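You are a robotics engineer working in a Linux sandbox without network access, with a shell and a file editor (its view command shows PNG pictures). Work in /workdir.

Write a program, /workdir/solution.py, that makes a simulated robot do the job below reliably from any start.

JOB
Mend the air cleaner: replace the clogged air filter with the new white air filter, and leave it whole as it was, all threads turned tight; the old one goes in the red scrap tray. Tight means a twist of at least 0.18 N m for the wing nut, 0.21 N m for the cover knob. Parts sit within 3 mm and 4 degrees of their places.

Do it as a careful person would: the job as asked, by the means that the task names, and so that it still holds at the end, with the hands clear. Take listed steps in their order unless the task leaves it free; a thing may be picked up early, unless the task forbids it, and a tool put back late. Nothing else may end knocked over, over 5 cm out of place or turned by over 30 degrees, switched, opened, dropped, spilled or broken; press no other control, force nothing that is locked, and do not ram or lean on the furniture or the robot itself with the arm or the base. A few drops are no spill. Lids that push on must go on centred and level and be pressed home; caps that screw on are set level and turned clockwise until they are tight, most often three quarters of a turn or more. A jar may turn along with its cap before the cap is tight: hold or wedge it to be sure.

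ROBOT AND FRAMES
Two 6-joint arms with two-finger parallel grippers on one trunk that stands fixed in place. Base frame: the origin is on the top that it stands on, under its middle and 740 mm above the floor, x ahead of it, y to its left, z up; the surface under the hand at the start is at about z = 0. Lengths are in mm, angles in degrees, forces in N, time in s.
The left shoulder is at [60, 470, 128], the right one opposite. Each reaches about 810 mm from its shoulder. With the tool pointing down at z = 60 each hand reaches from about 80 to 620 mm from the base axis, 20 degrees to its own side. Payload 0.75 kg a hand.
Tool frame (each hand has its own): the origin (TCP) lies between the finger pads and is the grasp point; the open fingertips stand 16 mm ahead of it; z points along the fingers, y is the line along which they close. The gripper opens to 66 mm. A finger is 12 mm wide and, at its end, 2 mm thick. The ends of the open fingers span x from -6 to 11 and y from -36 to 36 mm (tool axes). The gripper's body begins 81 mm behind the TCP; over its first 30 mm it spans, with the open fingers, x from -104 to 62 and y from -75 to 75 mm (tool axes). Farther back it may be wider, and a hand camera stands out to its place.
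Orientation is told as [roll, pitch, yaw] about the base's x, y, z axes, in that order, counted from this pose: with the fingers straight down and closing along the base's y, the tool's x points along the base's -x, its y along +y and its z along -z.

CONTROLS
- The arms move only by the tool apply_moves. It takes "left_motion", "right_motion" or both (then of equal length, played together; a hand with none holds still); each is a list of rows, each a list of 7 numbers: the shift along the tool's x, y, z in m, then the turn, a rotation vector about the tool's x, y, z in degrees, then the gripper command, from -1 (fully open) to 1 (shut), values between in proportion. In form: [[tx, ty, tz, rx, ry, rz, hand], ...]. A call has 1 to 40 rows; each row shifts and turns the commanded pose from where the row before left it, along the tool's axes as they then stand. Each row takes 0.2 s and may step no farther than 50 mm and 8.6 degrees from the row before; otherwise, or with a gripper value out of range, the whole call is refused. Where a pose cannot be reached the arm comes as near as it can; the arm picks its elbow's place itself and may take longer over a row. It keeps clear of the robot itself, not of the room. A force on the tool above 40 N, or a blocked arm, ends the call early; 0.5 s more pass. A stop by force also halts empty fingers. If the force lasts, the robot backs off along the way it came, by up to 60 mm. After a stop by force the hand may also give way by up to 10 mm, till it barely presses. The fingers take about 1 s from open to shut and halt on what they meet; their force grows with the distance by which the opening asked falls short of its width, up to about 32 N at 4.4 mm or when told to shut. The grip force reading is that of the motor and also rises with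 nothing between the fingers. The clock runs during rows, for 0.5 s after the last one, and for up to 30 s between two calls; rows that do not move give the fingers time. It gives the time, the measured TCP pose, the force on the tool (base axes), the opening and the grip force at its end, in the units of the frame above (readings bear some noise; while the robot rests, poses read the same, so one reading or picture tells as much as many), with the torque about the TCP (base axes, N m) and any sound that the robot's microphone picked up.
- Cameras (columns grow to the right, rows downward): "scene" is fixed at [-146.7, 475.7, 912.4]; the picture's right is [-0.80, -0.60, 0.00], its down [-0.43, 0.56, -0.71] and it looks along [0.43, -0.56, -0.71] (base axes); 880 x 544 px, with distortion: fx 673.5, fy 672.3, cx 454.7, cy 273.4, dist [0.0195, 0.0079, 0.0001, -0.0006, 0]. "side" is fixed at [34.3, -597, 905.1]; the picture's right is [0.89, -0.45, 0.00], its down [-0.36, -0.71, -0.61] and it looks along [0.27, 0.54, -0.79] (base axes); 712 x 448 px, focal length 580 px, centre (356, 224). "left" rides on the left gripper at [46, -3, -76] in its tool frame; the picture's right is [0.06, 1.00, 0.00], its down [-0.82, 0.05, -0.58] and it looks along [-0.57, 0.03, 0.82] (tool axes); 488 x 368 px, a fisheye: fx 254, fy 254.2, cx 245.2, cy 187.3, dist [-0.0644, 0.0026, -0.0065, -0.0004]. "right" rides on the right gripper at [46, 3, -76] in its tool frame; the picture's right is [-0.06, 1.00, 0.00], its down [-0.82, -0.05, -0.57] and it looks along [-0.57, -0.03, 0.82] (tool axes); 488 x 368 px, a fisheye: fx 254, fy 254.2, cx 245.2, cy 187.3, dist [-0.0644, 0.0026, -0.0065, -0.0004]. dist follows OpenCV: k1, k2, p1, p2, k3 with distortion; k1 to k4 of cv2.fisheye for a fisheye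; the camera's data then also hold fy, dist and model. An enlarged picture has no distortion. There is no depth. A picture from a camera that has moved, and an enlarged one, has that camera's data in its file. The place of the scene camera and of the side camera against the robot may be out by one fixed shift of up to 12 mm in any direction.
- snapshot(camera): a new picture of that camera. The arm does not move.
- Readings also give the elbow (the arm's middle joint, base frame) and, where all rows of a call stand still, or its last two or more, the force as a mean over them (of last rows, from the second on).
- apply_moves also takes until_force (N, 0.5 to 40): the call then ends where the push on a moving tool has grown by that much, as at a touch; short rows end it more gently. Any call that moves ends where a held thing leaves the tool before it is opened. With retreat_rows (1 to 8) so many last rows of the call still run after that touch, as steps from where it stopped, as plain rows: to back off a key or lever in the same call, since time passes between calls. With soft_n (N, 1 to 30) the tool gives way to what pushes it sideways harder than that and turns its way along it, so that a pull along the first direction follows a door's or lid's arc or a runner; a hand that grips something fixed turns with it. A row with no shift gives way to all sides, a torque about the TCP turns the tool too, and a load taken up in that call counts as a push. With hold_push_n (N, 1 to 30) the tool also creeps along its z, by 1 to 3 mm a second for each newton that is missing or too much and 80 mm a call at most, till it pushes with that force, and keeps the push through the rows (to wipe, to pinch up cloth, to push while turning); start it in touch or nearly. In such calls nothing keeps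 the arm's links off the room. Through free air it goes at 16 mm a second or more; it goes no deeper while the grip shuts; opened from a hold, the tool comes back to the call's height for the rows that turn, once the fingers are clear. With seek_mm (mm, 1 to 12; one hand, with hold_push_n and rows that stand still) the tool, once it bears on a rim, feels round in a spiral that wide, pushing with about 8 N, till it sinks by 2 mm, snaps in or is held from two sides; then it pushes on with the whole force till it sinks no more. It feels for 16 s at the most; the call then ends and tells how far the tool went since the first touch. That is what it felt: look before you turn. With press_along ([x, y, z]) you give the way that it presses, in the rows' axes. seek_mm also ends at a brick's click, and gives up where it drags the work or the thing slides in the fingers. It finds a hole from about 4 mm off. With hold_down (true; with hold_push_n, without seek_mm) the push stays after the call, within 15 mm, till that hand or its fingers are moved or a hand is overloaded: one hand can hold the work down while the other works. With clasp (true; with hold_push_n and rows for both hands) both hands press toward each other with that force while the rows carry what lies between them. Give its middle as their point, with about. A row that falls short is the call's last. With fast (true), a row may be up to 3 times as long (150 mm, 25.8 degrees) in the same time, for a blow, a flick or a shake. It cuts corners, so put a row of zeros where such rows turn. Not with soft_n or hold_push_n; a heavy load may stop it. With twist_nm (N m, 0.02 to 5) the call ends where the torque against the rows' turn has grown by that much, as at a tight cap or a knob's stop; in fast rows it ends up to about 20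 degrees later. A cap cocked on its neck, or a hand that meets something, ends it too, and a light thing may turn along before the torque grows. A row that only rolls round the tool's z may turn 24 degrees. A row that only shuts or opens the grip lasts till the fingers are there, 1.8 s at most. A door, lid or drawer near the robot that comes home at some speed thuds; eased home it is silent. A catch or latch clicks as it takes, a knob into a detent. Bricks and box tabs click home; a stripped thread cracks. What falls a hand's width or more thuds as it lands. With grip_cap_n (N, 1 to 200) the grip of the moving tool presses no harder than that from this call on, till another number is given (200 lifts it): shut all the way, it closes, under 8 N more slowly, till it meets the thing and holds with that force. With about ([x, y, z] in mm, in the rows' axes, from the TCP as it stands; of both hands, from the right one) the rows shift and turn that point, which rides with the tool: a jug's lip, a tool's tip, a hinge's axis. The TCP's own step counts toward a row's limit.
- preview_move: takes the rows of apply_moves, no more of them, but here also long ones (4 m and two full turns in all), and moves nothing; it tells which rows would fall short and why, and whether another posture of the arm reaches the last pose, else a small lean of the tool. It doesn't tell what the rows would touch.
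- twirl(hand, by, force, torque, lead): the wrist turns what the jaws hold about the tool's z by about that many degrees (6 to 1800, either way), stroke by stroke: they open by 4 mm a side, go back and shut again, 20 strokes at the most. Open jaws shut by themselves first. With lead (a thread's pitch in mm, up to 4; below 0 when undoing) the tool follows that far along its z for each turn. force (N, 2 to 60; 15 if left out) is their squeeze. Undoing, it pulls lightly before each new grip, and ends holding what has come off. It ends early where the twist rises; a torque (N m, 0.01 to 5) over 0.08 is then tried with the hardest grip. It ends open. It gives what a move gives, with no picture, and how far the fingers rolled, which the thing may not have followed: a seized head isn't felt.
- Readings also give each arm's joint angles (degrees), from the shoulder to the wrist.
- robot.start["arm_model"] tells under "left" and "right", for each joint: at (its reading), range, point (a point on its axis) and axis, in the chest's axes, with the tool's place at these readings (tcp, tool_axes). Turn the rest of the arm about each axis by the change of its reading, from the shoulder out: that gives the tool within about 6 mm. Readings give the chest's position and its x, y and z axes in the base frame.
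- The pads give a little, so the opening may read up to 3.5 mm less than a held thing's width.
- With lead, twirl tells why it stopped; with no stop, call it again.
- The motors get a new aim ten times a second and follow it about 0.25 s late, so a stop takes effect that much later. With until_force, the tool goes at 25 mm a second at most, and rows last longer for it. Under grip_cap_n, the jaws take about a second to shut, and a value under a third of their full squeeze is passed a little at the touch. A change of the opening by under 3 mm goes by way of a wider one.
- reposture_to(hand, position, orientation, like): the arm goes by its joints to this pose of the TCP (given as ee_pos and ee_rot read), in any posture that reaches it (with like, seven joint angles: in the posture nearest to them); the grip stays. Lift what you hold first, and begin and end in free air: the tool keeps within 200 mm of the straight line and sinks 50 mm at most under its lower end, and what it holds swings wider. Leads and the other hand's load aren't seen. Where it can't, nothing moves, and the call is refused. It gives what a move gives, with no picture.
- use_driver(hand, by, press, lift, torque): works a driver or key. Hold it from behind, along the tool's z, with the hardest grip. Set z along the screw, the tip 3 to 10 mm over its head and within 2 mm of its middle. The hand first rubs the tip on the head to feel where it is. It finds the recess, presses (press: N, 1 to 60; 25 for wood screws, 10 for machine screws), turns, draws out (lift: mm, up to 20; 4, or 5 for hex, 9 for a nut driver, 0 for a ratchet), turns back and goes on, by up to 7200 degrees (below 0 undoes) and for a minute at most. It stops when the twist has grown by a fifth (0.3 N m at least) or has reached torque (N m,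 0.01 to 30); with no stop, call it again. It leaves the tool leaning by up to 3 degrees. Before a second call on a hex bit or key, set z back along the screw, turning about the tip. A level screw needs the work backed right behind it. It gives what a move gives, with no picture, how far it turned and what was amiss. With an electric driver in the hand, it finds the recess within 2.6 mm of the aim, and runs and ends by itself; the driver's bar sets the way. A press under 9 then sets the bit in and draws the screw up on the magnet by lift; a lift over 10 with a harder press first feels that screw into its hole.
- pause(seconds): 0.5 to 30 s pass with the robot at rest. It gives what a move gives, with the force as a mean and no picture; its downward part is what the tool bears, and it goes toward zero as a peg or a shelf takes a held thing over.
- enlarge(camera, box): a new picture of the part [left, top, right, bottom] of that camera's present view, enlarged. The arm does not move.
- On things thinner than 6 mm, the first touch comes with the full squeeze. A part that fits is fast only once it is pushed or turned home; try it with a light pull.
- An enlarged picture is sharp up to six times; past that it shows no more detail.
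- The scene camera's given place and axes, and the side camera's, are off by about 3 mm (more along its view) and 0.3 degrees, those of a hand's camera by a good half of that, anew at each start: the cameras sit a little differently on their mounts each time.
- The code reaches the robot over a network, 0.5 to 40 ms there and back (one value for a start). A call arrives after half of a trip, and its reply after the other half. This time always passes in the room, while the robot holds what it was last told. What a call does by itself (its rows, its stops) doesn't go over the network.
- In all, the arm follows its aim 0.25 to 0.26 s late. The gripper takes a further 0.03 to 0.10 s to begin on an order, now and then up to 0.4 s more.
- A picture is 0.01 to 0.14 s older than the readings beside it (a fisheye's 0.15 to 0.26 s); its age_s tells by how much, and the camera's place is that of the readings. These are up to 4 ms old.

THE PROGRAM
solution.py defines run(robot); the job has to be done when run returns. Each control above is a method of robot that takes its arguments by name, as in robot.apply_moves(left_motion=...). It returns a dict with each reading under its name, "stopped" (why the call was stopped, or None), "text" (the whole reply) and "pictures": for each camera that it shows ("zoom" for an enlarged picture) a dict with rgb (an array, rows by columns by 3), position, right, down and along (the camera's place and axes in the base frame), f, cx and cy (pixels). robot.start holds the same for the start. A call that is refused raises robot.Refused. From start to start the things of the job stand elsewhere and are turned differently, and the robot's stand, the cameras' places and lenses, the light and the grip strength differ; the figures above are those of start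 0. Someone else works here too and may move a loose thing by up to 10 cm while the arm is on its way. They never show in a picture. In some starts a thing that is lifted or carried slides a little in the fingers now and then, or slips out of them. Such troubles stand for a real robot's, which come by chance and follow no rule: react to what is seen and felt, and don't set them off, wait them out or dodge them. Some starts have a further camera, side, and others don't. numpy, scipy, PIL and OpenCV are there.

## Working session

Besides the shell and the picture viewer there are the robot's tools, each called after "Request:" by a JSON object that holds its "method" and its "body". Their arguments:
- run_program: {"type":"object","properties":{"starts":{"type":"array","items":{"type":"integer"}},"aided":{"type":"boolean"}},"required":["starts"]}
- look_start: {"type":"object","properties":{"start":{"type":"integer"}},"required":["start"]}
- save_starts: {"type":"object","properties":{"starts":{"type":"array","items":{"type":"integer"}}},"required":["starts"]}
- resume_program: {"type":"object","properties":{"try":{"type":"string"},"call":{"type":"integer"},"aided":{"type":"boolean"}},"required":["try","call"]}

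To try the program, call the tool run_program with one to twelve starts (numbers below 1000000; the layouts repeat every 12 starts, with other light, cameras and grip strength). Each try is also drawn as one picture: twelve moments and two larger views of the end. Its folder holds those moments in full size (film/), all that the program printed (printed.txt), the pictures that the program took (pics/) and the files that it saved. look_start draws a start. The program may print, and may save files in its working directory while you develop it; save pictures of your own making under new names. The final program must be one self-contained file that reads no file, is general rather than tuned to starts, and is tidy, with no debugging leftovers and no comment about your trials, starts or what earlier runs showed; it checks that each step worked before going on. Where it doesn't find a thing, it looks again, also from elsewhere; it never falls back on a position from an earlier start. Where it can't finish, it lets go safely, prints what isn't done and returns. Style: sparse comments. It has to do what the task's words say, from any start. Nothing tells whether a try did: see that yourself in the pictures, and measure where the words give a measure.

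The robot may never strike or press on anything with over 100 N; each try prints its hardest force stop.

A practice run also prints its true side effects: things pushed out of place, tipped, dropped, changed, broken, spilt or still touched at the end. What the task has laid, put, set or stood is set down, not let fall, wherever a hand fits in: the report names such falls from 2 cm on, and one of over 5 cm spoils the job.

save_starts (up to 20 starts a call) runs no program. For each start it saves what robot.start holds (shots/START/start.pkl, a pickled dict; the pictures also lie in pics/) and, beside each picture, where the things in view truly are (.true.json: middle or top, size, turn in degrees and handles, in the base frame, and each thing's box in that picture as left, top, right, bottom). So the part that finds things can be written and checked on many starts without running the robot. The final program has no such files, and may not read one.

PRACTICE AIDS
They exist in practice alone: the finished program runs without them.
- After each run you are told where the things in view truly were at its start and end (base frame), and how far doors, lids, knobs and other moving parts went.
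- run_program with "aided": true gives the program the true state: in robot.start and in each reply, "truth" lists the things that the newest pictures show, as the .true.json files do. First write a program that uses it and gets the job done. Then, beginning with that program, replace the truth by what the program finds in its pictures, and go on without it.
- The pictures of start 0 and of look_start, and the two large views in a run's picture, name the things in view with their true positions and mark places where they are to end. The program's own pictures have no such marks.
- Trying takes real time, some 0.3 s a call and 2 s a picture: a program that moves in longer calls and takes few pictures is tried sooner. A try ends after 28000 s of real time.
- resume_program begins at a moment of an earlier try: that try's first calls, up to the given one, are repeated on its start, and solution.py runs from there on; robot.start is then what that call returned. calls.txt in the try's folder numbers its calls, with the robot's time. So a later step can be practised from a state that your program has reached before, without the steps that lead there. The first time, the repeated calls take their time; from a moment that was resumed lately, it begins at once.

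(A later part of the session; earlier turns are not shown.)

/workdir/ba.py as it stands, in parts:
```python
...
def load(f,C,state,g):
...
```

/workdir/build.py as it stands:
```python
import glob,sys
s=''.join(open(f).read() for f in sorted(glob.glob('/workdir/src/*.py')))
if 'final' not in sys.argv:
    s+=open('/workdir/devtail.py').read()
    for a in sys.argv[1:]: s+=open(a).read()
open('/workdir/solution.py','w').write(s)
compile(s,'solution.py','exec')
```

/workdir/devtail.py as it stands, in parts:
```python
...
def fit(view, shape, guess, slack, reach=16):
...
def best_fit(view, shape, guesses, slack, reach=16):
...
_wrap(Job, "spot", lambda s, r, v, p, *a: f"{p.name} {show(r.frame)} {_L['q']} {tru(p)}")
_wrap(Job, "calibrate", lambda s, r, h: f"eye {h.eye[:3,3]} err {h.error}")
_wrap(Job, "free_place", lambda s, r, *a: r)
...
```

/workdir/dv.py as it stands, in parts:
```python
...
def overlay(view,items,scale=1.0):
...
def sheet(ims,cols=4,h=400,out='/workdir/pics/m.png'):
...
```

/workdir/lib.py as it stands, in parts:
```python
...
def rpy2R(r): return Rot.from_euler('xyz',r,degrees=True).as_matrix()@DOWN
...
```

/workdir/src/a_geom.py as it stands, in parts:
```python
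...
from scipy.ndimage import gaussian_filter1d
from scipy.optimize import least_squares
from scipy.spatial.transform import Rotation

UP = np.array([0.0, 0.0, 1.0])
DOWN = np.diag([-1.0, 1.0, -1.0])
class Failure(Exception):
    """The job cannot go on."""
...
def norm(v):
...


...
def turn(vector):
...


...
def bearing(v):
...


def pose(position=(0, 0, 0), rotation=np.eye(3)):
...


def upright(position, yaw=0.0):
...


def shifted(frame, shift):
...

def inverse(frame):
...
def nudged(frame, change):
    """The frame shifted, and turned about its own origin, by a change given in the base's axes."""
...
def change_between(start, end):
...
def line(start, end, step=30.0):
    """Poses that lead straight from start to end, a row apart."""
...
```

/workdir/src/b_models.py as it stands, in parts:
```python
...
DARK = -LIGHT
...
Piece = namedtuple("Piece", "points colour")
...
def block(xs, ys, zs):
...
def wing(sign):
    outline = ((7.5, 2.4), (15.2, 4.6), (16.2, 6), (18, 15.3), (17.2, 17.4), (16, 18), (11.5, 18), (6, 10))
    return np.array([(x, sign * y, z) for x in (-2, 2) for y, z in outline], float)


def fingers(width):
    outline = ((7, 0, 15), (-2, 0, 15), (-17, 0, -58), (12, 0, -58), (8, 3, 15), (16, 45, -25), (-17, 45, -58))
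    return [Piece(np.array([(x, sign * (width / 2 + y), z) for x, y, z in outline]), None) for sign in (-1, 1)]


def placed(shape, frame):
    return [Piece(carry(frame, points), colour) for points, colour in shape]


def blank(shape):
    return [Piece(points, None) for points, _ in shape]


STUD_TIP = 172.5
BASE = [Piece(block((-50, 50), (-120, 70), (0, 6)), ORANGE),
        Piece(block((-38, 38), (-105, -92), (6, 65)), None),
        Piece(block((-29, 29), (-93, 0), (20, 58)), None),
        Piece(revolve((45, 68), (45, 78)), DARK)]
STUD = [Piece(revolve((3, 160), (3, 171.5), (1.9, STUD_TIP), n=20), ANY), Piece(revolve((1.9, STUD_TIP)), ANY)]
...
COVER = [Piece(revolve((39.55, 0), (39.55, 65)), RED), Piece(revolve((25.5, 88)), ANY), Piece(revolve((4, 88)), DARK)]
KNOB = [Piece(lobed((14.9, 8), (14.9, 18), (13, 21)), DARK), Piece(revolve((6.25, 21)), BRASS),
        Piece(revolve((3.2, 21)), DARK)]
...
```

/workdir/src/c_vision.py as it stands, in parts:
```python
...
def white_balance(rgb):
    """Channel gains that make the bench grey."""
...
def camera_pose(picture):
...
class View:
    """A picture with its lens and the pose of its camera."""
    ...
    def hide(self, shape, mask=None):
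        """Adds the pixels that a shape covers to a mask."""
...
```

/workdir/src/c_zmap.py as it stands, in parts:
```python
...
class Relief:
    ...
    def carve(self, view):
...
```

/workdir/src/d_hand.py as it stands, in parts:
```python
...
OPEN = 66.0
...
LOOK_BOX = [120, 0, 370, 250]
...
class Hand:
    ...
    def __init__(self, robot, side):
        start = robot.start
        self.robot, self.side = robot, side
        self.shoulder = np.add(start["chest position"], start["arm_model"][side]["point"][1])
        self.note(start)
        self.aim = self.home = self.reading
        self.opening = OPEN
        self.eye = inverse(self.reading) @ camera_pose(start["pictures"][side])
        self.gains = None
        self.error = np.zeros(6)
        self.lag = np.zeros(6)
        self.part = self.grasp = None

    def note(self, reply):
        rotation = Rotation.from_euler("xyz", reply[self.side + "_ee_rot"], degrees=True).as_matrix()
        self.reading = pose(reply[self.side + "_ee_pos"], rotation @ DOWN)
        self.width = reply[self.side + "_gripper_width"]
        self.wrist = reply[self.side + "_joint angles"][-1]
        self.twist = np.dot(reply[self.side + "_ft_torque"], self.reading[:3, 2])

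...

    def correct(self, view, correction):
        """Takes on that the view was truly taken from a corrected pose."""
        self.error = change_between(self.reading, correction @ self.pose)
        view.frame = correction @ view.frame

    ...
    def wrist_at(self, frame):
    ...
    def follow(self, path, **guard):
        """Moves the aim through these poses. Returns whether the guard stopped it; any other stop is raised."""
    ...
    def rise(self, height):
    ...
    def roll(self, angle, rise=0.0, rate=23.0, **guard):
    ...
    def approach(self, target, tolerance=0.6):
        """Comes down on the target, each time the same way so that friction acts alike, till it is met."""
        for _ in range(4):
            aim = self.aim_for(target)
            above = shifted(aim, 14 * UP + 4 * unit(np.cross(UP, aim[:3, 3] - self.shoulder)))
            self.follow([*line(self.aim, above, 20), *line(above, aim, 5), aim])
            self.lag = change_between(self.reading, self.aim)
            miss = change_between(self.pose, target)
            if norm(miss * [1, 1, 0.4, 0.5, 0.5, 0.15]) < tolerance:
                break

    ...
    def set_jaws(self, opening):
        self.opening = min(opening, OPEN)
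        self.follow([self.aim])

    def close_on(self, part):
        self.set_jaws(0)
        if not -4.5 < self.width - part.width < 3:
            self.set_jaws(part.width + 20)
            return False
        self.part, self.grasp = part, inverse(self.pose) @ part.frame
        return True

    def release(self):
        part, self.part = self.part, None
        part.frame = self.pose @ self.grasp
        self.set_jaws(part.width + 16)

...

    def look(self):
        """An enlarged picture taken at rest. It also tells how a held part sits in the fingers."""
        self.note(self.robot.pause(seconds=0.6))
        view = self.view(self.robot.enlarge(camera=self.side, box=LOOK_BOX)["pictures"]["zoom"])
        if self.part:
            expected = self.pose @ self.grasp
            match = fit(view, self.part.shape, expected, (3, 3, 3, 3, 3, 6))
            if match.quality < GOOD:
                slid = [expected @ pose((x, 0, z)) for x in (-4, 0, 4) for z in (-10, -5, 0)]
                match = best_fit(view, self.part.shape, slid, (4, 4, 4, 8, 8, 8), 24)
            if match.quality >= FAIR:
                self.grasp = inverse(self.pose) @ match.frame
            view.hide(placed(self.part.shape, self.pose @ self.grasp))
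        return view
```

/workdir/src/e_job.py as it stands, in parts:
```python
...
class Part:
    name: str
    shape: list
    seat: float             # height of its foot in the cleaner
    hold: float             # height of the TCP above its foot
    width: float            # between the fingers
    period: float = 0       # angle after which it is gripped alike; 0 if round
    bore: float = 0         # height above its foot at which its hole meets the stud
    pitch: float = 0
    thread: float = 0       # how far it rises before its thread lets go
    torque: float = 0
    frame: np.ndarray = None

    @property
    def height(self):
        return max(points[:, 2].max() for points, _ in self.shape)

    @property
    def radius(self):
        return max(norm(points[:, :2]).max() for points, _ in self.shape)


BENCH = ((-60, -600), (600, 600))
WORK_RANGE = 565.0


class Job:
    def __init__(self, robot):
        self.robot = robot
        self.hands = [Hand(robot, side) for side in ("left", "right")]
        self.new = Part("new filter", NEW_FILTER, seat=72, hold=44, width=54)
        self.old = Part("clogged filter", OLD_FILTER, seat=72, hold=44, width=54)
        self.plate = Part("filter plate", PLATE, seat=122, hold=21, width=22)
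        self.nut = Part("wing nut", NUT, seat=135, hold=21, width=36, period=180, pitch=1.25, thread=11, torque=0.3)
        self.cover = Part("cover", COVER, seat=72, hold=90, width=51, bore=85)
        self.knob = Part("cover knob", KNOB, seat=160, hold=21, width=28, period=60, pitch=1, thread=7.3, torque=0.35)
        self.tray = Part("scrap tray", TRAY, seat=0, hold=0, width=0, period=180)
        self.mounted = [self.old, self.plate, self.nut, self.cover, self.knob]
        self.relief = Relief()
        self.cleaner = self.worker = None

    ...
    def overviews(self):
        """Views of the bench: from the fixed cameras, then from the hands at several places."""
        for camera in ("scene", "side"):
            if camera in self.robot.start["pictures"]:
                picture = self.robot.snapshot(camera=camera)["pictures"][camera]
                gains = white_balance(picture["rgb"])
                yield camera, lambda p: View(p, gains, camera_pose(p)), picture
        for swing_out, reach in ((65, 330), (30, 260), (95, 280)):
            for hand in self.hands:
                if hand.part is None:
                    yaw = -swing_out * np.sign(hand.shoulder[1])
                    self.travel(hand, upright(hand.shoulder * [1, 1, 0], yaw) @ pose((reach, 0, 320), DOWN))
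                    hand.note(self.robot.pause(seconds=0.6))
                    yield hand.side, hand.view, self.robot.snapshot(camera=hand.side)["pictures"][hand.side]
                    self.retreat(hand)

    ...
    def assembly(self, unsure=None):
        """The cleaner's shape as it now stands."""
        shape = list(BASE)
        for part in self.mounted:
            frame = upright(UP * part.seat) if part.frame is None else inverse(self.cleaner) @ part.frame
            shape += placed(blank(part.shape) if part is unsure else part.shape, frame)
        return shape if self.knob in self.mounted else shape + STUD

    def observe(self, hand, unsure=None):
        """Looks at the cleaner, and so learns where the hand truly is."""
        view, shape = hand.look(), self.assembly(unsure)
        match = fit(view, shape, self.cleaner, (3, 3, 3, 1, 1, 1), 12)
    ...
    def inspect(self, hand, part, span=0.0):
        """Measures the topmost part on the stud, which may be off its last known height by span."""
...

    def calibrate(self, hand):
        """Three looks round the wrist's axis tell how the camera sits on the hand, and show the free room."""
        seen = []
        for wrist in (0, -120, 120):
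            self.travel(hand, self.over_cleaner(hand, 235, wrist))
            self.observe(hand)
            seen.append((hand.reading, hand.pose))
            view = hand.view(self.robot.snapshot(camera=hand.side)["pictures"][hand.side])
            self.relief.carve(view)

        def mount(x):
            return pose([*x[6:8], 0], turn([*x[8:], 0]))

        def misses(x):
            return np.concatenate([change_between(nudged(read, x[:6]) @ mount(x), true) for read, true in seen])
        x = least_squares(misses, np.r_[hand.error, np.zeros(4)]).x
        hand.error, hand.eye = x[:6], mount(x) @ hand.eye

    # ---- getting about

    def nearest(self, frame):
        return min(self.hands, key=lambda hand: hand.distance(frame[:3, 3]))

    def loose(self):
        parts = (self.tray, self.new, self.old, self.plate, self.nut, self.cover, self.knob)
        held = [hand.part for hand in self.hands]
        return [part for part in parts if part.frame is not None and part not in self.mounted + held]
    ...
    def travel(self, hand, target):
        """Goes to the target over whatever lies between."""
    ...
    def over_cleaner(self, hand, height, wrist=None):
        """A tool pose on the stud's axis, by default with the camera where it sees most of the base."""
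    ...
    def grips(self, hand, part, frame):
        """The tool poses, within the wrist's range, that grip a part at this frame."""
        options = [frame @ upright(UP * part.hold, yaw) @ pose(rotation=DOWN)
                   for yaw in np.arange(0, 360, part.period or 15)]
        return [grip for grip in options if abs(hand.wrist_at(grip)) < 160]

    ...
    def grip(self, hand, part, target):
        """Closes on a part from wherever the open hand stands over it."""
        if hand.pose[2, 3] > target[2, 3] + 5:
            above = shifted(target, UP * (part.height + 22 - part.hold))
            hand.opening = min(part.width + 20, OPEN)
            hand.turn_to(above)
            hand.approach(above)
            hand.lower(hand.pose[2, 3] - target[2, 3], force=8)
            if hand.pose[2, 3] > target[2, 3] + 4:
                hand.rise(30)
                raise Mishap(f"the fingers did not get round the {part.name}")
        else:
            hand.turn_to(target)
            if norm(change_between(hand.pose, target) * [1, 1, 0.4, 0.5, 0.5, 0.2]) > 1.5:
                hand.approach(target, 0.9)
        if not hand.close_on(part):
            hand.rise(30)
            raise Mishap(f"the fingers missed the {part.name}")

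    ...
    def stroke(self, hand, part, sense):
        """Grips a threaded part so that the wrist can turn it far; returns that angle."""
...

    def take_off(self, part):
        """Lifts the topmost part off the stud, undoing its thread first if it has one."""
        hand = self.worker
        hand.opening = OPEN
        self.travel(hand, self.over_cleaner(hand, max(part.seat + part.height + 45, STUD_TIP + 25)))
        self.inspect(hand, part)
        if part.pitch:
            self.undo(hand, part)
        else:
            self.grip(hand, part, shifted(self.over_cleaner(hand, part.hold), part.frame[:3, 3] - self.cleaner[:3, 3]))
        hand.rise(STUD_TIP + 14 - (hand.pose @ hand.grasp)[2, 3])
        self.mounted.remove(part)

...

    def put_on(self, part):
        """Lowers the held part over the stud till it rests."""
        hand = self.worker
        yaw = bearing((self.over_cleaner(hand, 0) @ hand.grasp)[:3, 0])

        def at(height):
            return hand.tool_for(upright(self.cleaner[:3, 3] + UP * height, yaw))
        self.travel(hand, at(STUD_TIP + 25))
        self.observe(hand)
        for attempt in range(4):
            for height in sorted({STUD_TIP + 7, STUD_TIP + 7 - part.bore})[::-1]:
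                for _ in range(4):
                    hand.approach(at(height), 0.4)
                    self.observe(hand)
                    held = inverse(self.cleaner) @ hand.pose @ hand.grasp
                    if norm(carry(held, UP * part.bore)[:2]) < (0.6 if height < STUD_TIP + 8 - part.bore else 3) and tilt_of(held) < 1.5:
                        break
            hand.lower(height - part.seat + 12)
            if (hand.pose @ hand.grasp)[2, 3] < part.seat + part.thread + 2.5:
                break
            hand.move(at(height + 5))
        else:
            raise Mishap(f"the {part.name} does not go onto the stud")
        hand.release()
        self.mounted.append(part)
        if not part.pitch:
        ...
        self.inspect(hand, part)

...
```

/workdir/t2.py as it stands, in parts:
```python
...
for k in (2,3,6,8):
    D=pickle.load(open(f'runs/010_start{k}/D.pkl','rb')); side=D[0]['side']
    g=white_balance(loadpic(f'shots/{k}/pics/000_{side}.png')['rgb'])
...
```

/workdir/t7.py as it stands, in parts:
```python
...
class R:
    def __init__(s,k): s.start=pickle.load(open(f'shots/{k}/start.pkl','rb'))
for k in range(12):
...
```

```bash
cd /workdir; cat > t9.py <<'E'
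from dv import *
def at(z,y=0): return upright((0,0,z),y)
S=BASE+placed(COVER,at(72))+placed(KNOB,at(160,30))
V=[]
for k in (2,3,6,8):
    D=pickle.load(open(f'runs/010_start{k}/D.pkl','rb')); side=D[0]['side']; g=white_balance(D[0]['pic']['rgb'])
    st=pickle.load(open(f'shots/{k}/start.pkl','rb')); T=pose(st[side+'_ee_pos'],rpy2R(st[side+'_ee_rot'])); eye=inverse(T)@camera_pose(st['pictures'][side]); seen=[]
    for d in D[:3]:
        T=pose(d['p'],d['R']); v=View(d['pic'],g,T@eye); v.hide(placed(fingers(66),T)); C=upright(d['C']); e=pose(v.frame[:3,3])
        m=best_fit(v,S,[e@pose(rotation=turn(t))@inverse(e)@C for t in block(range(-9,10,3),range(-9,10,3),[0])],(15,15,10,4,4,6),20)
        m=fit(v,S,m.frame,(3,3,3,1,1,1),12)
        seen.append((T,C@inverse(m.frame)@T))
    mount=lambda x:pose([*x[6:8],0],turn([*x[8:],0]))
    r=least_squares(lambda x:np.concatenate([change_between(nudged(a,x[:6])@mount(x),b) for a,b in seen]),np.zeros(10)); x=r.x
    print(k,side,eye[:3,3],(mount(x)@eye)[:3,3],x,np.abs(r.fun).max().round(2))
    V.append((View(D[0]['pic'],g,mount(x)@eye),D[0]['w'],[View(d['pic'],g,mount(x)@eye) for d in D[1:4]]))
def tips(w,x1,x2,x3):
    return [Piece(np.array([(x,y,z) for x,z in ((x1,16),(x2,16),(x3,-15),(x1,-15))],float),DARK) for y in (-w/2,w/2)]+fingers(w+3)
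for P in [(7,-2,-8.2),(6,-3,-9),(5,-4,-10),(7,-3,-9),(6,-2,-8),(6,-2.5,-9),(6,-3,-8),(6,-3,-10)]:
    ms=[fit(v,tips(w,*P),np.eye(4),(3,.5,4,.02,.02,.02),16) for v,w,_ in V]
    print(P,[m.frame[:3,3].round(1).tolist() for m in ms],[round(m.quality,2) for m in ms])
sheet([overlay(v,[(tips(w,6,-3,-9),np.eye(4))],3)[840:1300] for v,w,_ in V[:2]],1,460)
E
python3 t9.py
```

```text
2 right [ 46.33   1.67 -75.54] [ 47.89   3.58 -75.35] [ 7.95  3.83 -0.94 -0.38 -4.21 -2.9   1.25  1.96 -0.04 -0.23] 0.13
3 left [ 46.46  -2.05 -76.13] [ 47.67  -5.03 -75.92] [-4.55 -6.22  0.88 -1.45 -0.94 -3.99  0.87 -3.04  0.05 -0.26] 0.25
6 left [ 46.59  -2.26 -76.43] [ 49.29  -2.31 -76.34] [ 4.52  5.83  0.61  1.72  1.75  4.7   2.54 -0.25  0.15 -0.12] 0.19
8 right [ 45.56   2.82 -75.63] [ 47.76   1.31 -75.48] [-9.55  6.12  3.73  2.08  0.88 -2.73  1.96 -1.62  0.09 -0.18] 0.05
(7, -2, -8.2) [[1.4, 0.2, 1.3], [1.3, -0.1, -0.2], [1.8, -0.2, 3.2], [1.6, 0.2, 3.1]] [np.float64(0.85), np.float64(0.79), np.float64(0.88), np.float64(0.86)]
(6, -3, -9) [[2.2, 0.2, 1.2], [2.2, -0.1, -0.2], [2.7, -0.2, 3.2], [2.5, 0.2, 3.1]] [np.float64(0.82), np.float64(0.81), np.float64(0.86), np.float64(0.87)]
(5, -4, -10) [[3.2, 0.2, 1.2], [3.2, -0.1, -0.2], [3.7, -0.2, 3.2], [3.5, 0.2, 3.1]] [np.float64(0.79), np.float64(0.79), np.float64(0.83), np.float64(0.87)]
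(7, -3, -9) [[2.3, 0.2, 1.3], [2.2, -0.1, -0.2], [2.7, -0.2, 3.3], [2.5, 0.2, 3.1]] [np.float64(0.87), np.float64(0.84), np.float64(0.88), np.float64(0.89)]
(6, -2, -8) [[1.2, 0.2, 1.2], [1.2, -0.1, -0.2], [1.7, -0.2, 3.2], [1.5, 0.2, 3.2]] [np.float64(0.86), np.float64(0.83), np.float64(0.91), np.float64(0.95)]
(6, -2.5, -9) [[2.0, 0.1, 1.3], [2.0, -0.1, -0.2], [2.4, -0.2, 3.2], [2.2, 0.2, 3.1]] [np.float64(0.79), np.float64(0.79), np.float64(0.83), np.float64(0.83)]
(6, -3, -8) [[1.8, 0.2, 1.3], [1.8, -0.2, -0.2], [2.1, -0.2, 3.2], [2.0, 0.2, 3.2]] [np.float64(0.93), np.float64(0.9), np.float64(0.93), np.float64(0.91)]
(6, -3, -10) [[2.8, 0.1, 1.3], [2.7, -0.1, -0.2], [3.2, -0.1, 3.2], [3.0, 0.2, 3.1]] [np.float64(0.67), np.float64(0.66), np.float64(0.66), np.float64(0.67)]
```

View /workdir/pics/m.png

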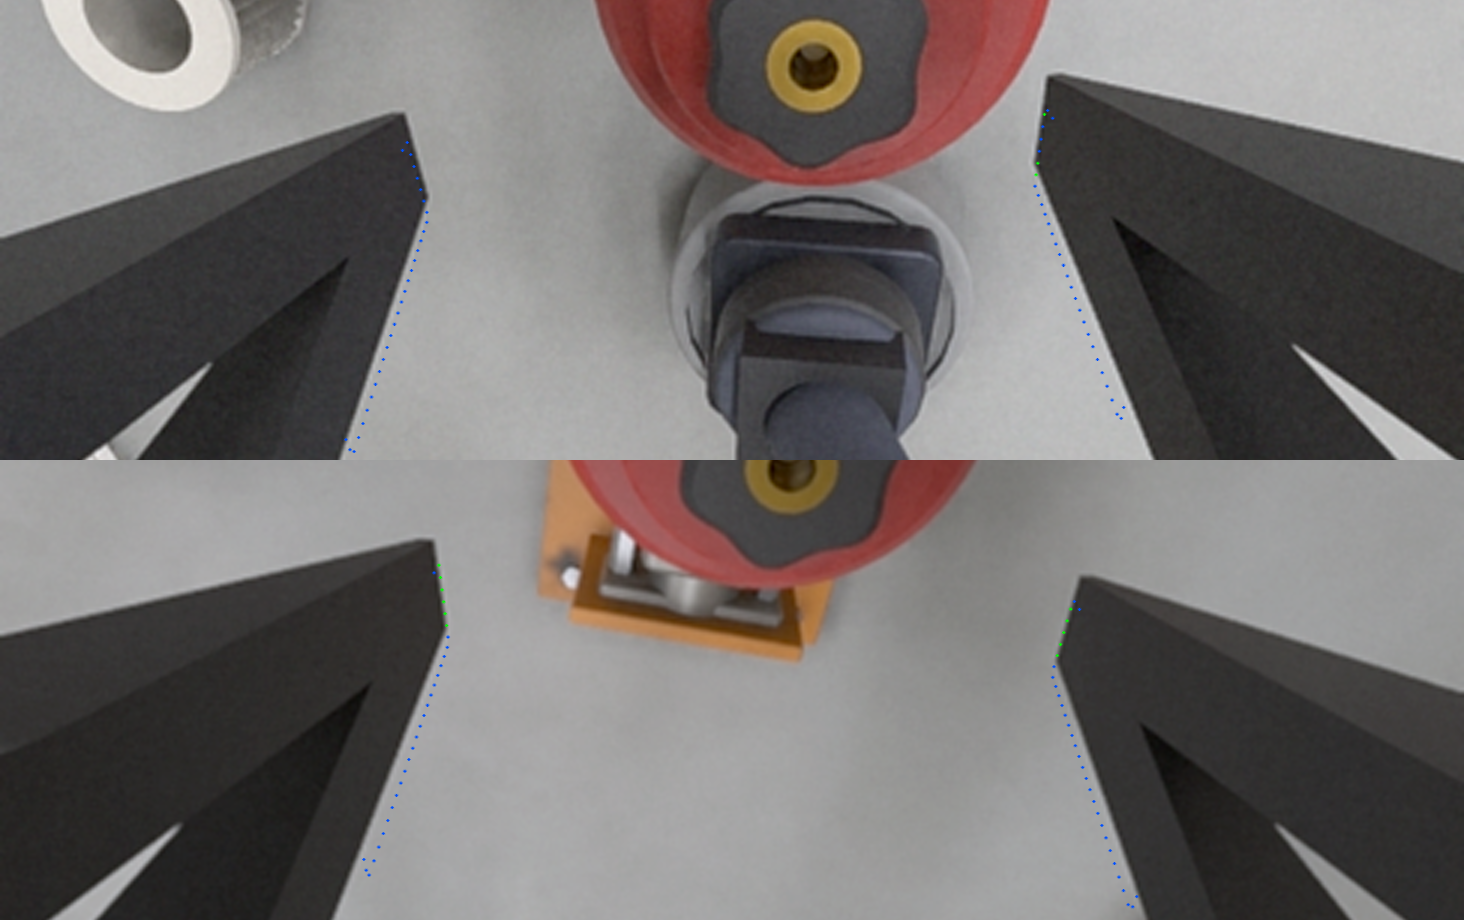

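```bash
cd /workdir; cat > ed.py <<'E'
def sub(f,*pairs):
    p='/workdir/'+f; s=open(p).read()
    for a,b in zip(pairs[::2],pairs[1::2]):
        assert s.count(a)==1,(s.count(a),a); s=s.replace(a,b)
    open(p,'w').write(s)
def between(f,a,b,new):
    p='/workdir/'+f; s=open(p).read(); i=s.index(a); j=s.index(b,i+1) if b else len(s); open(p,'w').write(s[:i]+new+s[j:])
E
python3 - <<'E'
from ed import *
sub('src/a_geom.py',"from scipy.optimize import least_squares\n","")
between('src/b_models.py','def fingers(','def placed(','''def fingers(width):
    outline = ((8, 0, 17), (-1.2, 0, 17), (-14, 0, -58), (13, 0, -58), (9, 3, 17), (17, 45, -25), (-14, 45, -58))
    return [Piece(np.array([(x, sign * (width / 2 + y), z) for x, y, z in outline]), None) for sign in (-1, 1)]


def fingertips(width):
    """The tips and far edges of the fingers' inner faces, which stand out against the bench."""
    outline = ((8, 17), (-1.2, 17), (-6.3, -15), (8, -15))
    faces = [Piece(np.array([(x, y, z) for x, z in outline]), DARK) for y in (-width / 2, width / 2)]
    return faces + fingers(width + 3)


''')
sub('src/b_models.py',"np.array([(x, sign * y, z) for x in (-2, 2) for y, z in outline], float)","np.array([(sign * x, y, z) for y in (-2, 2) for x, z in outline])")
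sub('src/d_hand.py',
'''        self.eye = inverse(self.reading) @ camera_pose(start["pictures"][side])
''','''        self.eye = self.given_eye = inverse(self.reading) @ camera_pose(start["pictures"][side])
        self.eye_shifts = []
''',
'''        self.wrist = reply[self.side + "_joint angles"][-1]
''','',
'''    def correct(self''','''    @property
    def wrist(self):
        return self.wrist_at(self.reading)

    def correct(self''',
'''        for _ in range(4):
            before = self.pose[2, 3]
            end = shifted(self.aim, UP * (floor - before))
            if not self.follow(line(self.aim, end, 5), until_force=force):
                return False
            if before - self.pose[2, 3] < 1.0:
                break
        return True
''','''        for _ in range(5):
            before = self.pose[2, 3]
            if before < floor + 0.8:
                break
            end = shifted(self.aim, UP * (floor - before))
            if self.follow([*line(self.aim, end, 5), end], until_force=force) and before - self.pose[2, 3] < 1.0:
                return True
        return False
''',
"self.set_jaws(part.width + 20)","self.set_jaws(part.clear)",
"self.set_jaws(part.width + 16)","self.set_jaws(part.clear)",
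"self.opening = min(opening, OPEN)","self.opening = opening",
'''        view = self.view(self.robot.enlarge(camera=self.side, box=LOOK_BOX)["pictures"]["zoom"])
''','''        picture = self.robot.enlarge(camera=self.side, box=LOOK_BOX)["pictures"]["zoom"]
        if self.width > OPEN - 1 and len(self.eye_shifts) < 3:
            self.place_eye(picture)
        view = self.view(picture)
''',
'''    def look(self):''','''    def place_eye(self, picture):
        """Tells from the open fingers in a picture how far the camera sits off its given place."""
        view = View(picture, 1.0, self.given_eye)
        match = fit(view, fingertips(self.width), np.eye(4), (3, 3, 3, 0.02, 0.02, 0.02), 20)
        if match.quality > 0.7:
            self.eye_shifts.append(match.frame[:3, 3])
            self.eye = shifted(self.given_eye, -np.median(self.eye_shifts, 0))

    def look(self):''',
'''                slid = [expected @ pose((x, 0, z)) for x in (-4, 0, 4) for z in (-10, -5, 0)]
''','''                yaws = (-25, 0, 25) if self.part.period else (0,)
                slid = [expected @ upright((0, 0, z), yaw) for z in (-10, -5, 0) for yaw in yaws]
''',
"norm(miss * [1, 1, 0.4, 0.5, 0.5, 0.15])","norm(miss * [1, 1, 0.5, 0.5, 0.5, 0.15])")
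between('src/e_job.py','    def calibrate(','    # ---- getting about','''    def calibrate(self, hand):
        """Looks all round from over the cleaner, to learn where the hand truly is and where there is room."""
        for wrist in (0, -120, 120):
            self.travel(hand, self.over_cleaner(hand, 235, wrist))
            self.observe(hand)
            self.relief.carve(hand.view(self.robot.snapshot(camera=hand.side)["pictures"][hand.side]))

''')
sub('src/e_job.py',
"    period: float = 0 ","    clear: float = OPEN     # opening of the fingers that clears it\n    period: float = 0 ",
"seat=122, hold=21, width=22)","seat=122, hold=22, width=22, clear=40)",
"hold=21, width=36, period=180, pitch=1.25, thread=11, torque=0.3)","hold=21, width=15, clear=46, period=180,\n                        pitch=1.25, thread=7.5, torque=0.3)",
"hold=21, width=28, period=60, pitch=1, thread=7.3, torque=0.35)","hold=22, width=28, clear=44, period=60,\n                         pitch=1.0, thread=7.0, torque=0.35)",
"WORK_RANGE = 565.0\n","WORK_RANGE = 565.0\n# The middle of the fingers lies this far from the TCP along the tool's x.\nPAD = 2.0\n",
"frame @ upright(UP * part.hold, yaw) @ pose(rotation=DOWN)","frame @ upright(UP * part.hold, yaw) @ pose((PAD, 0, 0), DOWN)",
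"hand.opening = min(part.width + 20, OPEN)","hand.opening = part.clear",
"* [1, 1, 0.4, 0.5, 0.5, 0.2]) > 1.5","* [1, 1, 0.7, 0.5, 0.5, 0.1]) > 1.5",
)
between('src/e_job.py','    def take_off(','    def put_on(','''    def grip_on_stud(self, hand, part):
        """Grips the topmost part, with the camera where it sees most of the base."""
        facing = hand.wrist_at(self.over_cleaner(hand, 0))
        grips = self.grips(hand, part, upright(part.frame[:3, 3], bearing(part.frame[:3, 0])))
        self.grip(hand, part, min(grips, key=lambda grip: abs(hand.wrist_at(grip) - facing)))

    def take_off(self, part):
        """Lifts the topmost part off the stud, undoing its thread first if it has one."""
        hand = self.worker
        hand.opening = OPEN
        self.travel(hand, self.over_cleaner(hand, max(part.seat + part.height + 40, STUD_TIP + 25)))
        risen = max(self.inspect(hand, part), 0)
        if part.pitch:
            self.undo(hand, part, (part.thread - risen) / part.pitch + 0.5)
        for _ in range(4):
            self.grip_on_stud(hand, part)
            hand.rise(12)
            self.observe(hand)
            if (hand.pose @ hand.grasp)[2, 3] > part.seat + part.thread + 2.5:
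                break
            hand.rise(-12)
            hand.release()
            self.inspect(hand, part, span=5)
            self.undo(hand, part, 1 if part.pitch else 0)
        else:
            raise Failure(f"the {part.name} does not come off")
        hand.rise(STUD_TIP + 14 - (hand.pose @ hand.grasp)[2, 3])
        self.mounted.remove(part)

    def undo(self, hand, part, turns):
        while turns > 0:
            angle = self.stroke(hand, part, -1)
            hand.roll(angle, rise=-angle / 360 * part.pitch)
            hand.release()
            self.inspect(hand, part)
            turns += (angle + 25 * (part is self.nut)) / 360

''')
sub('src/e_job.py',
'''        for part in self.mounted:
            frame = upright''','''        for part in self.mounted:
            if part is self.worker_part():
                continue
            frame = upright''',
'''        return shape if self.knob in self.mounted else shape + STUD
''','''        return shape if self.knob in self.mounted else shape + STUD

    def worker_part(self):
        return self.worker and self.worker.part
''')
sub('devtail.py','''f"eye {h.eye[:3,3]} err {h.error}"''','''f"eye shifts {np.array(h.eye_shifts).round(1).tolist()} err {h.error}"''')
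E
python3 build.py
```

```text
(no output)
```

Request:
{"method": "run_program", "body": {"starts": [0,6,9,3], "aided": true}}

```text
start 0: the program ran to its end; ended at 851 s after 620 calls; force stops 0; side effects: ac nut is still touched; picture: runs/013_start0/film.png
truly, at the start (base frame, mm): white air filter middle [373.0, -188.0, 25.0], turned 41.0 degrees; air cleaner cover middle [260.0, -280.0, 116.0], turned -90.0 degrees; cover knob middle [260.0, -280.0, 170.0], turned -90.0 degrees; red scrap tray top [280.0, 100.0, 4.0], turned -90.0 degrees; beige paver middle [520.0, -530.0, 12.0], turned -82.0 degrees
truly, at the end (base frame, mm): white air filter middle [260.0, -280.0, 97.0], turned 82.0 degrees; filter plate middle [260.0, -281.0, 128.0], turned -103.0 degrees; air cleaner cover middle [407.0, -318.0, 44.0], turned -166.0 degrees; wing nut middle [260.0, -280.0, 144.0], turned -132.0 degrees; cover knob middle [111.0, -237.0, 11.0], turned 16.0 degrees; clogged air filter middle [287.0, 100.0, 29.0], turned -28.0 degrees; red scrap tray top [280.0, 100.0, 4.0], turned -90.0 degrees; beige paver middle [520.0, -530.0, 12.0], turned -82.0 degrees; red scrap tray middle [280.0, 100.0, 18.0], turned -90.0 degrees
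<run_path>.Blocked: the right hand met something
calls 620 t 850.7 cpu 23

start 6: the program ran to its end; ended at 656 s after 483 calls; force stops 0; side effects: none; picture: runs/013_start6/film.png
truly, at the start (base frame, mm): white air filter middle [365.0, 59.0, 25.0], turned -73.0 degrees; air cleaner cover middle [260.0, 20.0, 116.0], turned -90.0 degrees; cover knob middle [260.0, 20.0, 170.0], turned -90.0 degrees; red scrap tray top [280.0, 400.0, 4.0], turned -90.0 degrees; red scrap tray middle [280.0, 400.0, 18.0], turned -90.0 degrees; leaflet middle [535.0, 420.0, 133.0], turned -84.0 degrees
truly, at the end (base frame, mm): white air filter middle [260.0, 20.0, 97.0], turned -62.0 degrees; filter plate middle [260.0, 21.0, 129.0], turned 86.0 degrees; air cleaner cover middle [212.0, 187.0, 44.0], turned 166.0 degrees; wing nut middle [98.0, 251.0, 9.0], turned 106.0 degrees; cover knob middle [118.0, 131.0, 11.0], turned 17.0 degrees; clogged air filter middle [281.0, 408.0, 29.0], turned -48.0 degrees; red scrap tray top [280.0, 400.0, 4.0], turned -90.0 degrees; red scrap tray middle [280.0, 400.0, 18.0], turned -90.0 degrees
<run_path>.Mishap: the fingers did not get round the wing nut
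calls 483 t 656.5 cpu 20

start 9: the program ran to its end; ended at 817 s after 613 calls; force stops 0; side effects: ac nut is still touched; picture: runs/013_start9/film.png
truly, at the start (base frame, mm): white air filter middle [92.0, -21.0, 25.0], turned -82.0 degrees; air cleaner cover middle [110.0, -180.0, 116.0], turned -90.0 degrees; cover knob middle [110.0, -180.0, 170.0], turned -90.0 degrees; red scrap tray top [130.0, 200.0, 4.0], turned -90.0 degrees; leaflet middle [367.0, 328.0, 133.0], turned -75.0 degrees; beige paver middle [370.0, -430.0, 12.0], turned -82.0 degrees
truly, at the end (base frame, mm): white air filter middle [110.0, -180.0, 97.0], turned 7.0 degrees; filter plate middle [111.0, -181.0, 128.0], turned -135.0 degrees; air cleaner cover middle [247.0, -303.0, 44.0], turned -136.0 degrees; wing nut middle [110.0, -180.0, 144.0], turned -130.0 degrees; cover knob middle [269.0, -203.0, 11.0], turned -75.0 degrees; clogged air filter middle [138.0, 199.0, 29.0], turned 86.0 degrees; red scrap tray top [130.0, 200.0, 4.0], turned -90.0 degrees; leaflet middle [367.0, 328.0, 133.0], turned -75.0 degrees; beige paver middle [370.0, -430.0, 12.0], turned -82.0 degrees; red scrap tray middle [130.0, 200.0, 18.0], turned -90.0 degrees
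<run_path>.Blocked: the right hand met something
calls 613 t 816.6 cpu 25

start 3: the program ran to its end; ended at 887 s after 653 calls; force stops 0; side effects: none; picture: runs/013_start3/film.png
truly, at the start (base frame, mm): white air filter middle [309.0, 57.0, 25.0], turned 31.0 degrees; air cleaner cover middle [160.0, 20.0, 116.0], turned -90.0 degrees; cover knob middle [160.0, 20.0, 170.0], turned -90.0 degrees; red scrap tray top [231.0, 233.0, 4.0], turned -127.0 degrees; red scrap tray middle [231.0, 233.0, 18.0], turned -127.0 degrees; beige paver middle [420.0, -230.0, 12.0], turned -82.0 degrees; leaflet middle [537.0, 439.0, 133.0], turned -79.0 degrees
truly, at the end (base frame, mm): white air filter middle [160.0, 20.0, 97.0], turned 8.0 degrees; filter plate middle [159.0, 20.0, 129.0], turned -84.0 degrees; air cleaner cover middle [286.0, 457.0, 44.0], turned -73.0 degrees; wing nut middle [160.0, 20.0, 146.0], turned -48.0 degrees; cover knob middle [417.0, 120.0, 11.0], turned 90.0 degrees; clogged air filter middle [227.0, 235.0, 29.0], turned 74.0 degrees; red scrap tray top [231.0, 233.0, 4.0], turned -127.0 degrees; red scrap tray middle [231.0, 233.0, 18.0], turned -127.0 degrees; beige paver middle [420.0, -230.0, 12.0], turned -82.0 degrees
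<run_path>.Mishap: the wing nut was not seen on the stud
calls 653 t 887.1 cpu 27
```

```bash
cd /workdir && ls && wc -l src/*.py && cat src/d_hand.py
```

```text
__pycache__
an1.py
ba.py
build.py
devtail.py
dv.py
ed.py
lg.sh
lib.py
mont.py
pics
rect.py
runs
shots
solution.py
src
start0
sv.py
t1.py
t2.py
t3.py
t4.py
t5.py
t6.py
t7.py
t8.py
t9.py
trk.py
  108 src/a_geom.py
   72 src/b_models.py
  177 src/c_vision.py
   49 src/c_zmap.py
  179 src/d_hand.py
  422 src/e_job.py
 1007 total
# ---------------------------------------------------------------- hands

OPEN = 66.0
ARM_REACH = 598.0
WRIST_CENTRE = np.array([0.0, 0.0, -200.0])
LOOK_BOX = [120, 0, 370, 250]
# Points on the underside of the fingers and of the gripper's body, in the tool's frame.
HAND_HULL = np.vstack([block((-6, 11), (-36, 36), [16]), block((-15, 15), (-56, 56), [-15]),
                       block((-15, 15), (-75, 75), [-45]), block(np.linspace(-104, 62, 7), (-75, -25, 25, 75), [-81])])


class Hand:
    """One arm. Its pose is its reading put right by what its camera has seen."""

    def __init__(self, robot, side):
        start = robot.start
        self.robot, self.side = robot, side
        self.shoulder = np.add(start["chest position"], start["arm_model"][side]["point"][1])
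        self.note(start)
        self.aim = self.home = self.reading
        self.opening = OPEN
        self.eye = self.given_eye = inverse(self.reading) @ camera_pose(start["pictures"][side])
        self.eye_shifts = []
        self.gains = None
        self.error = np.zeros(6)
        self.lag = np.zeros(6)
        self.part = self.grasp = None

    def note(self, reply):
        rotation = Rotation.from_euler("xyz", reply[self.side + "_ee_rot"], degrees=True).as_matrix()
        self.reading = pose(reply[self.side + "_ee_pos"], rotation @ DOWN)
        self.width = reply[self.side + "_gripper_width"]
        self.twist = np.dot(reply[self.side + "_ft_torque"], self.reading[:3, 2])

    @property
    def pose(self):
        return nudged(self.reading, self.error)

    @property
    def wrist(self):
        return self.wrist_at(self.reading)

    def correct(self, view, correction):
        """Takes on that the view was truly taken from a corrected pose."""
        self.error = change_between(self.reading, correction @ self.pose)
        view.frame = correction @ view.frame

    def distance(self, point):
        return norm((point - self.shoulder)[..., :2])

    def wrist_at(self, frame):
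        return wrap(bearing(frame[:3, 3] - self.shoulder) - bearing(-frame[:3, 0]))

    def aim_for(self, target):
        """The command that brings the tool to a true pose, leaning outward if it lies too far off."""
        aim = nudged(nudged(target, -self.error), self.lag)
        axis = unit(np.cross(aim[:3, 3] - self.shoulder, UP))
        for _ in range(45):
            if norm(carry(aim, WRIST_CENTRE) - self.shoulder) > ARM_REACH:
                aim = nudged(aim, np.r_[0, 0, 0, axis])
        return aim

    def follow(self, path, **guard):
        """Moves the aim through these poses. Returns whether the guard stopped it; any other stop is raised."""
        for first in range(0, len(path), 40):
            frames = [self.aim, *path[first:first + 40]]
            steps = [inverse(a) @ b for a, b in zip(frames, frames[1:])]
            rows = [np.r_[s[:3, 3] / 1000, turn_vector(s[:3, :3]), 1 - 2 * self.opening / OPEN].tolist() for s in steps]
            reply = self.robot.apply_moves(**{self.side + "_motion": rows}, **guard)
            self.note(reply)
            self.aim, stop = frames[-1], reply["stopped"]
            if stop and "now the measured" in reply["text"]:
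                self.aim = self.reading
            elif stop:
                passed = [frame for a, b in zip(frames, frames[1:]) for frame in line(a, b, 0.3)]
                self.aim = min(passed, key=lambda frame: norm(change_between(frame, self.reading)))
            if self.part and self.width < self.part.width - 6:
                raise Lost(f"the {self.part.name} slipped out")
            if stop and self.aim is self.reading:
                raise Blocked(f"the {self.side} hand met something")
            if stop:
                return True
        return False

    def move(self, target):
        self.follow(line(self.aim, self.aim_for(target), 25 if self.part else 35))

    def rise(self, height):
        self.follow(line(self.aim, shifted(self.aim, UP * height), 10))

    def roll(self, angle, rise=0.0, rate=23.0, **guard):
        count = int(abs(angle) / rate) + 1
        step = pose(-UP * rise / count, turn(UP * angle / count))
        return self.follow([self.aim @ np.linalg.matrix_power(step, k + 1) for k in range(count)], **guard)

    def turn_to(self, target):
        angle = self.wrist_at(self.aim_for(target)) - self.wrist_at(self.aim)
        if abs(angle) > 12:
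            self.roll(angle)

    def approach(self, target, tolerance=0.6):
        """Comes down on the target, each time the same way so that friction acts alike, till it is met."""
        for _ in range(4):
            aim = self.aim_for(target)
            above = shifted(aim, 14 * UP + 4 * unit(np.cross(UP, aim[:3, 3] - self.shoulder)))
            self.follow([*line(self.aim, above, 20), *line(above, aim, 5), aim])
            self.lag = change_between(self.reading, self.aim)
            miss = change_between(self.pose, target)
            if norm(miss * [1, 1, 0.5, 0.5, 0.5, 0.15]) < tolerance:
                break

    def lower(self, depth, force=5.0):
        """Goes down till something is touched, by depth at most."""
        floor = self.pose[2, 3] - depth
        for _ in range(5):
            before = self.pose[2, 3]
            if before < floor + 0.8:
                break
            end = shifted(self.aim, UP * (floor - before))
            if self.follow([*line(self.aim, end, 5), end], until_force=force) and before - self.pose[2, 3] < 1.0:
                return True
        return False

    def set_jaws(self, opening):
        self.opening = opening
        self.follow([self.aim])

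    def close_on(self, part):
        self.set_jaws(0)
        if not -4.5 < self.width - part.width < 3:
            self.set_jaws(part.clear)
            return False
        self.part, self.grasp = part, inverse(self.pose) @ part.frame
        return True

    def release(self):
        part, self.part = self.part, None
        part.frame = self.pose @ self.grasp
        self.set_jaws(part.clear)

    def tool_for(self, frame):
        """The pose of the tool that puts the held part at this frame."""
        return frame @ inverse(self.grasp)

    def view(self, picture):
        if self.gains is None:
            self.gains = white_balance(picture["rgb"])
        view = View(picture, self.gains, self.pose @ self.eye)
        view.hide(placed(fingers(self.width), self.pose))
        return view

    def place_eye(self, picture):
        """Tells from the open fingers in a picture how far the camera sits off its given place."""
        view = View(picture, 1.0, self.given_eye)
        match = fit(view, fingertips(self.width), np.eye(4), (3, 3, 3, 0.02, 0.02, 0.02), 20)
        if match.quality > 0.7:
            self.eye_shifts.append(match.frame[:3, 3])
            self.eye = shifted(self.given_eye, -np.median(self.eye_shifts, 0))

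    def look(self):
        """An enlarged picture taken at rest. It also tells how a held part sits in the fingers."""
        self.note(self.robot.pause(seconds=0.6))
        picture = self.robot.enlarge(camera=self.side, box=LOOK_BOX)["pictures"]["zoom"]
        if self.width > OPEN - 1 and len(self.eye_shifts) < 3:
            self.place_eye(picture)
        view = self.view(picture)
        if self.part:
            expected = self.pose @ self.grasp
            match = fit(view, self.part.shape, expected, (3, 3, 3, 3, 3, 6))
            if match.quality < GOOD:
                yaws = (-25, 0, 25) if self.part.period else (0,)
                slid = [expected @ upright((0, 0, z), yaw) for z in (-10, -5, 0) for yaw in yaws]
                match = best_fit(view, self.part.shape, slid, (4, 4, 4, 8, 8, 8), 24)
            if match.quality >= FAIR:
                self.grasp = inverse(self.pose) @ match.frame
            view.hide(placed(self.part.shape, self.pose @ self.grasp))
        return view
```

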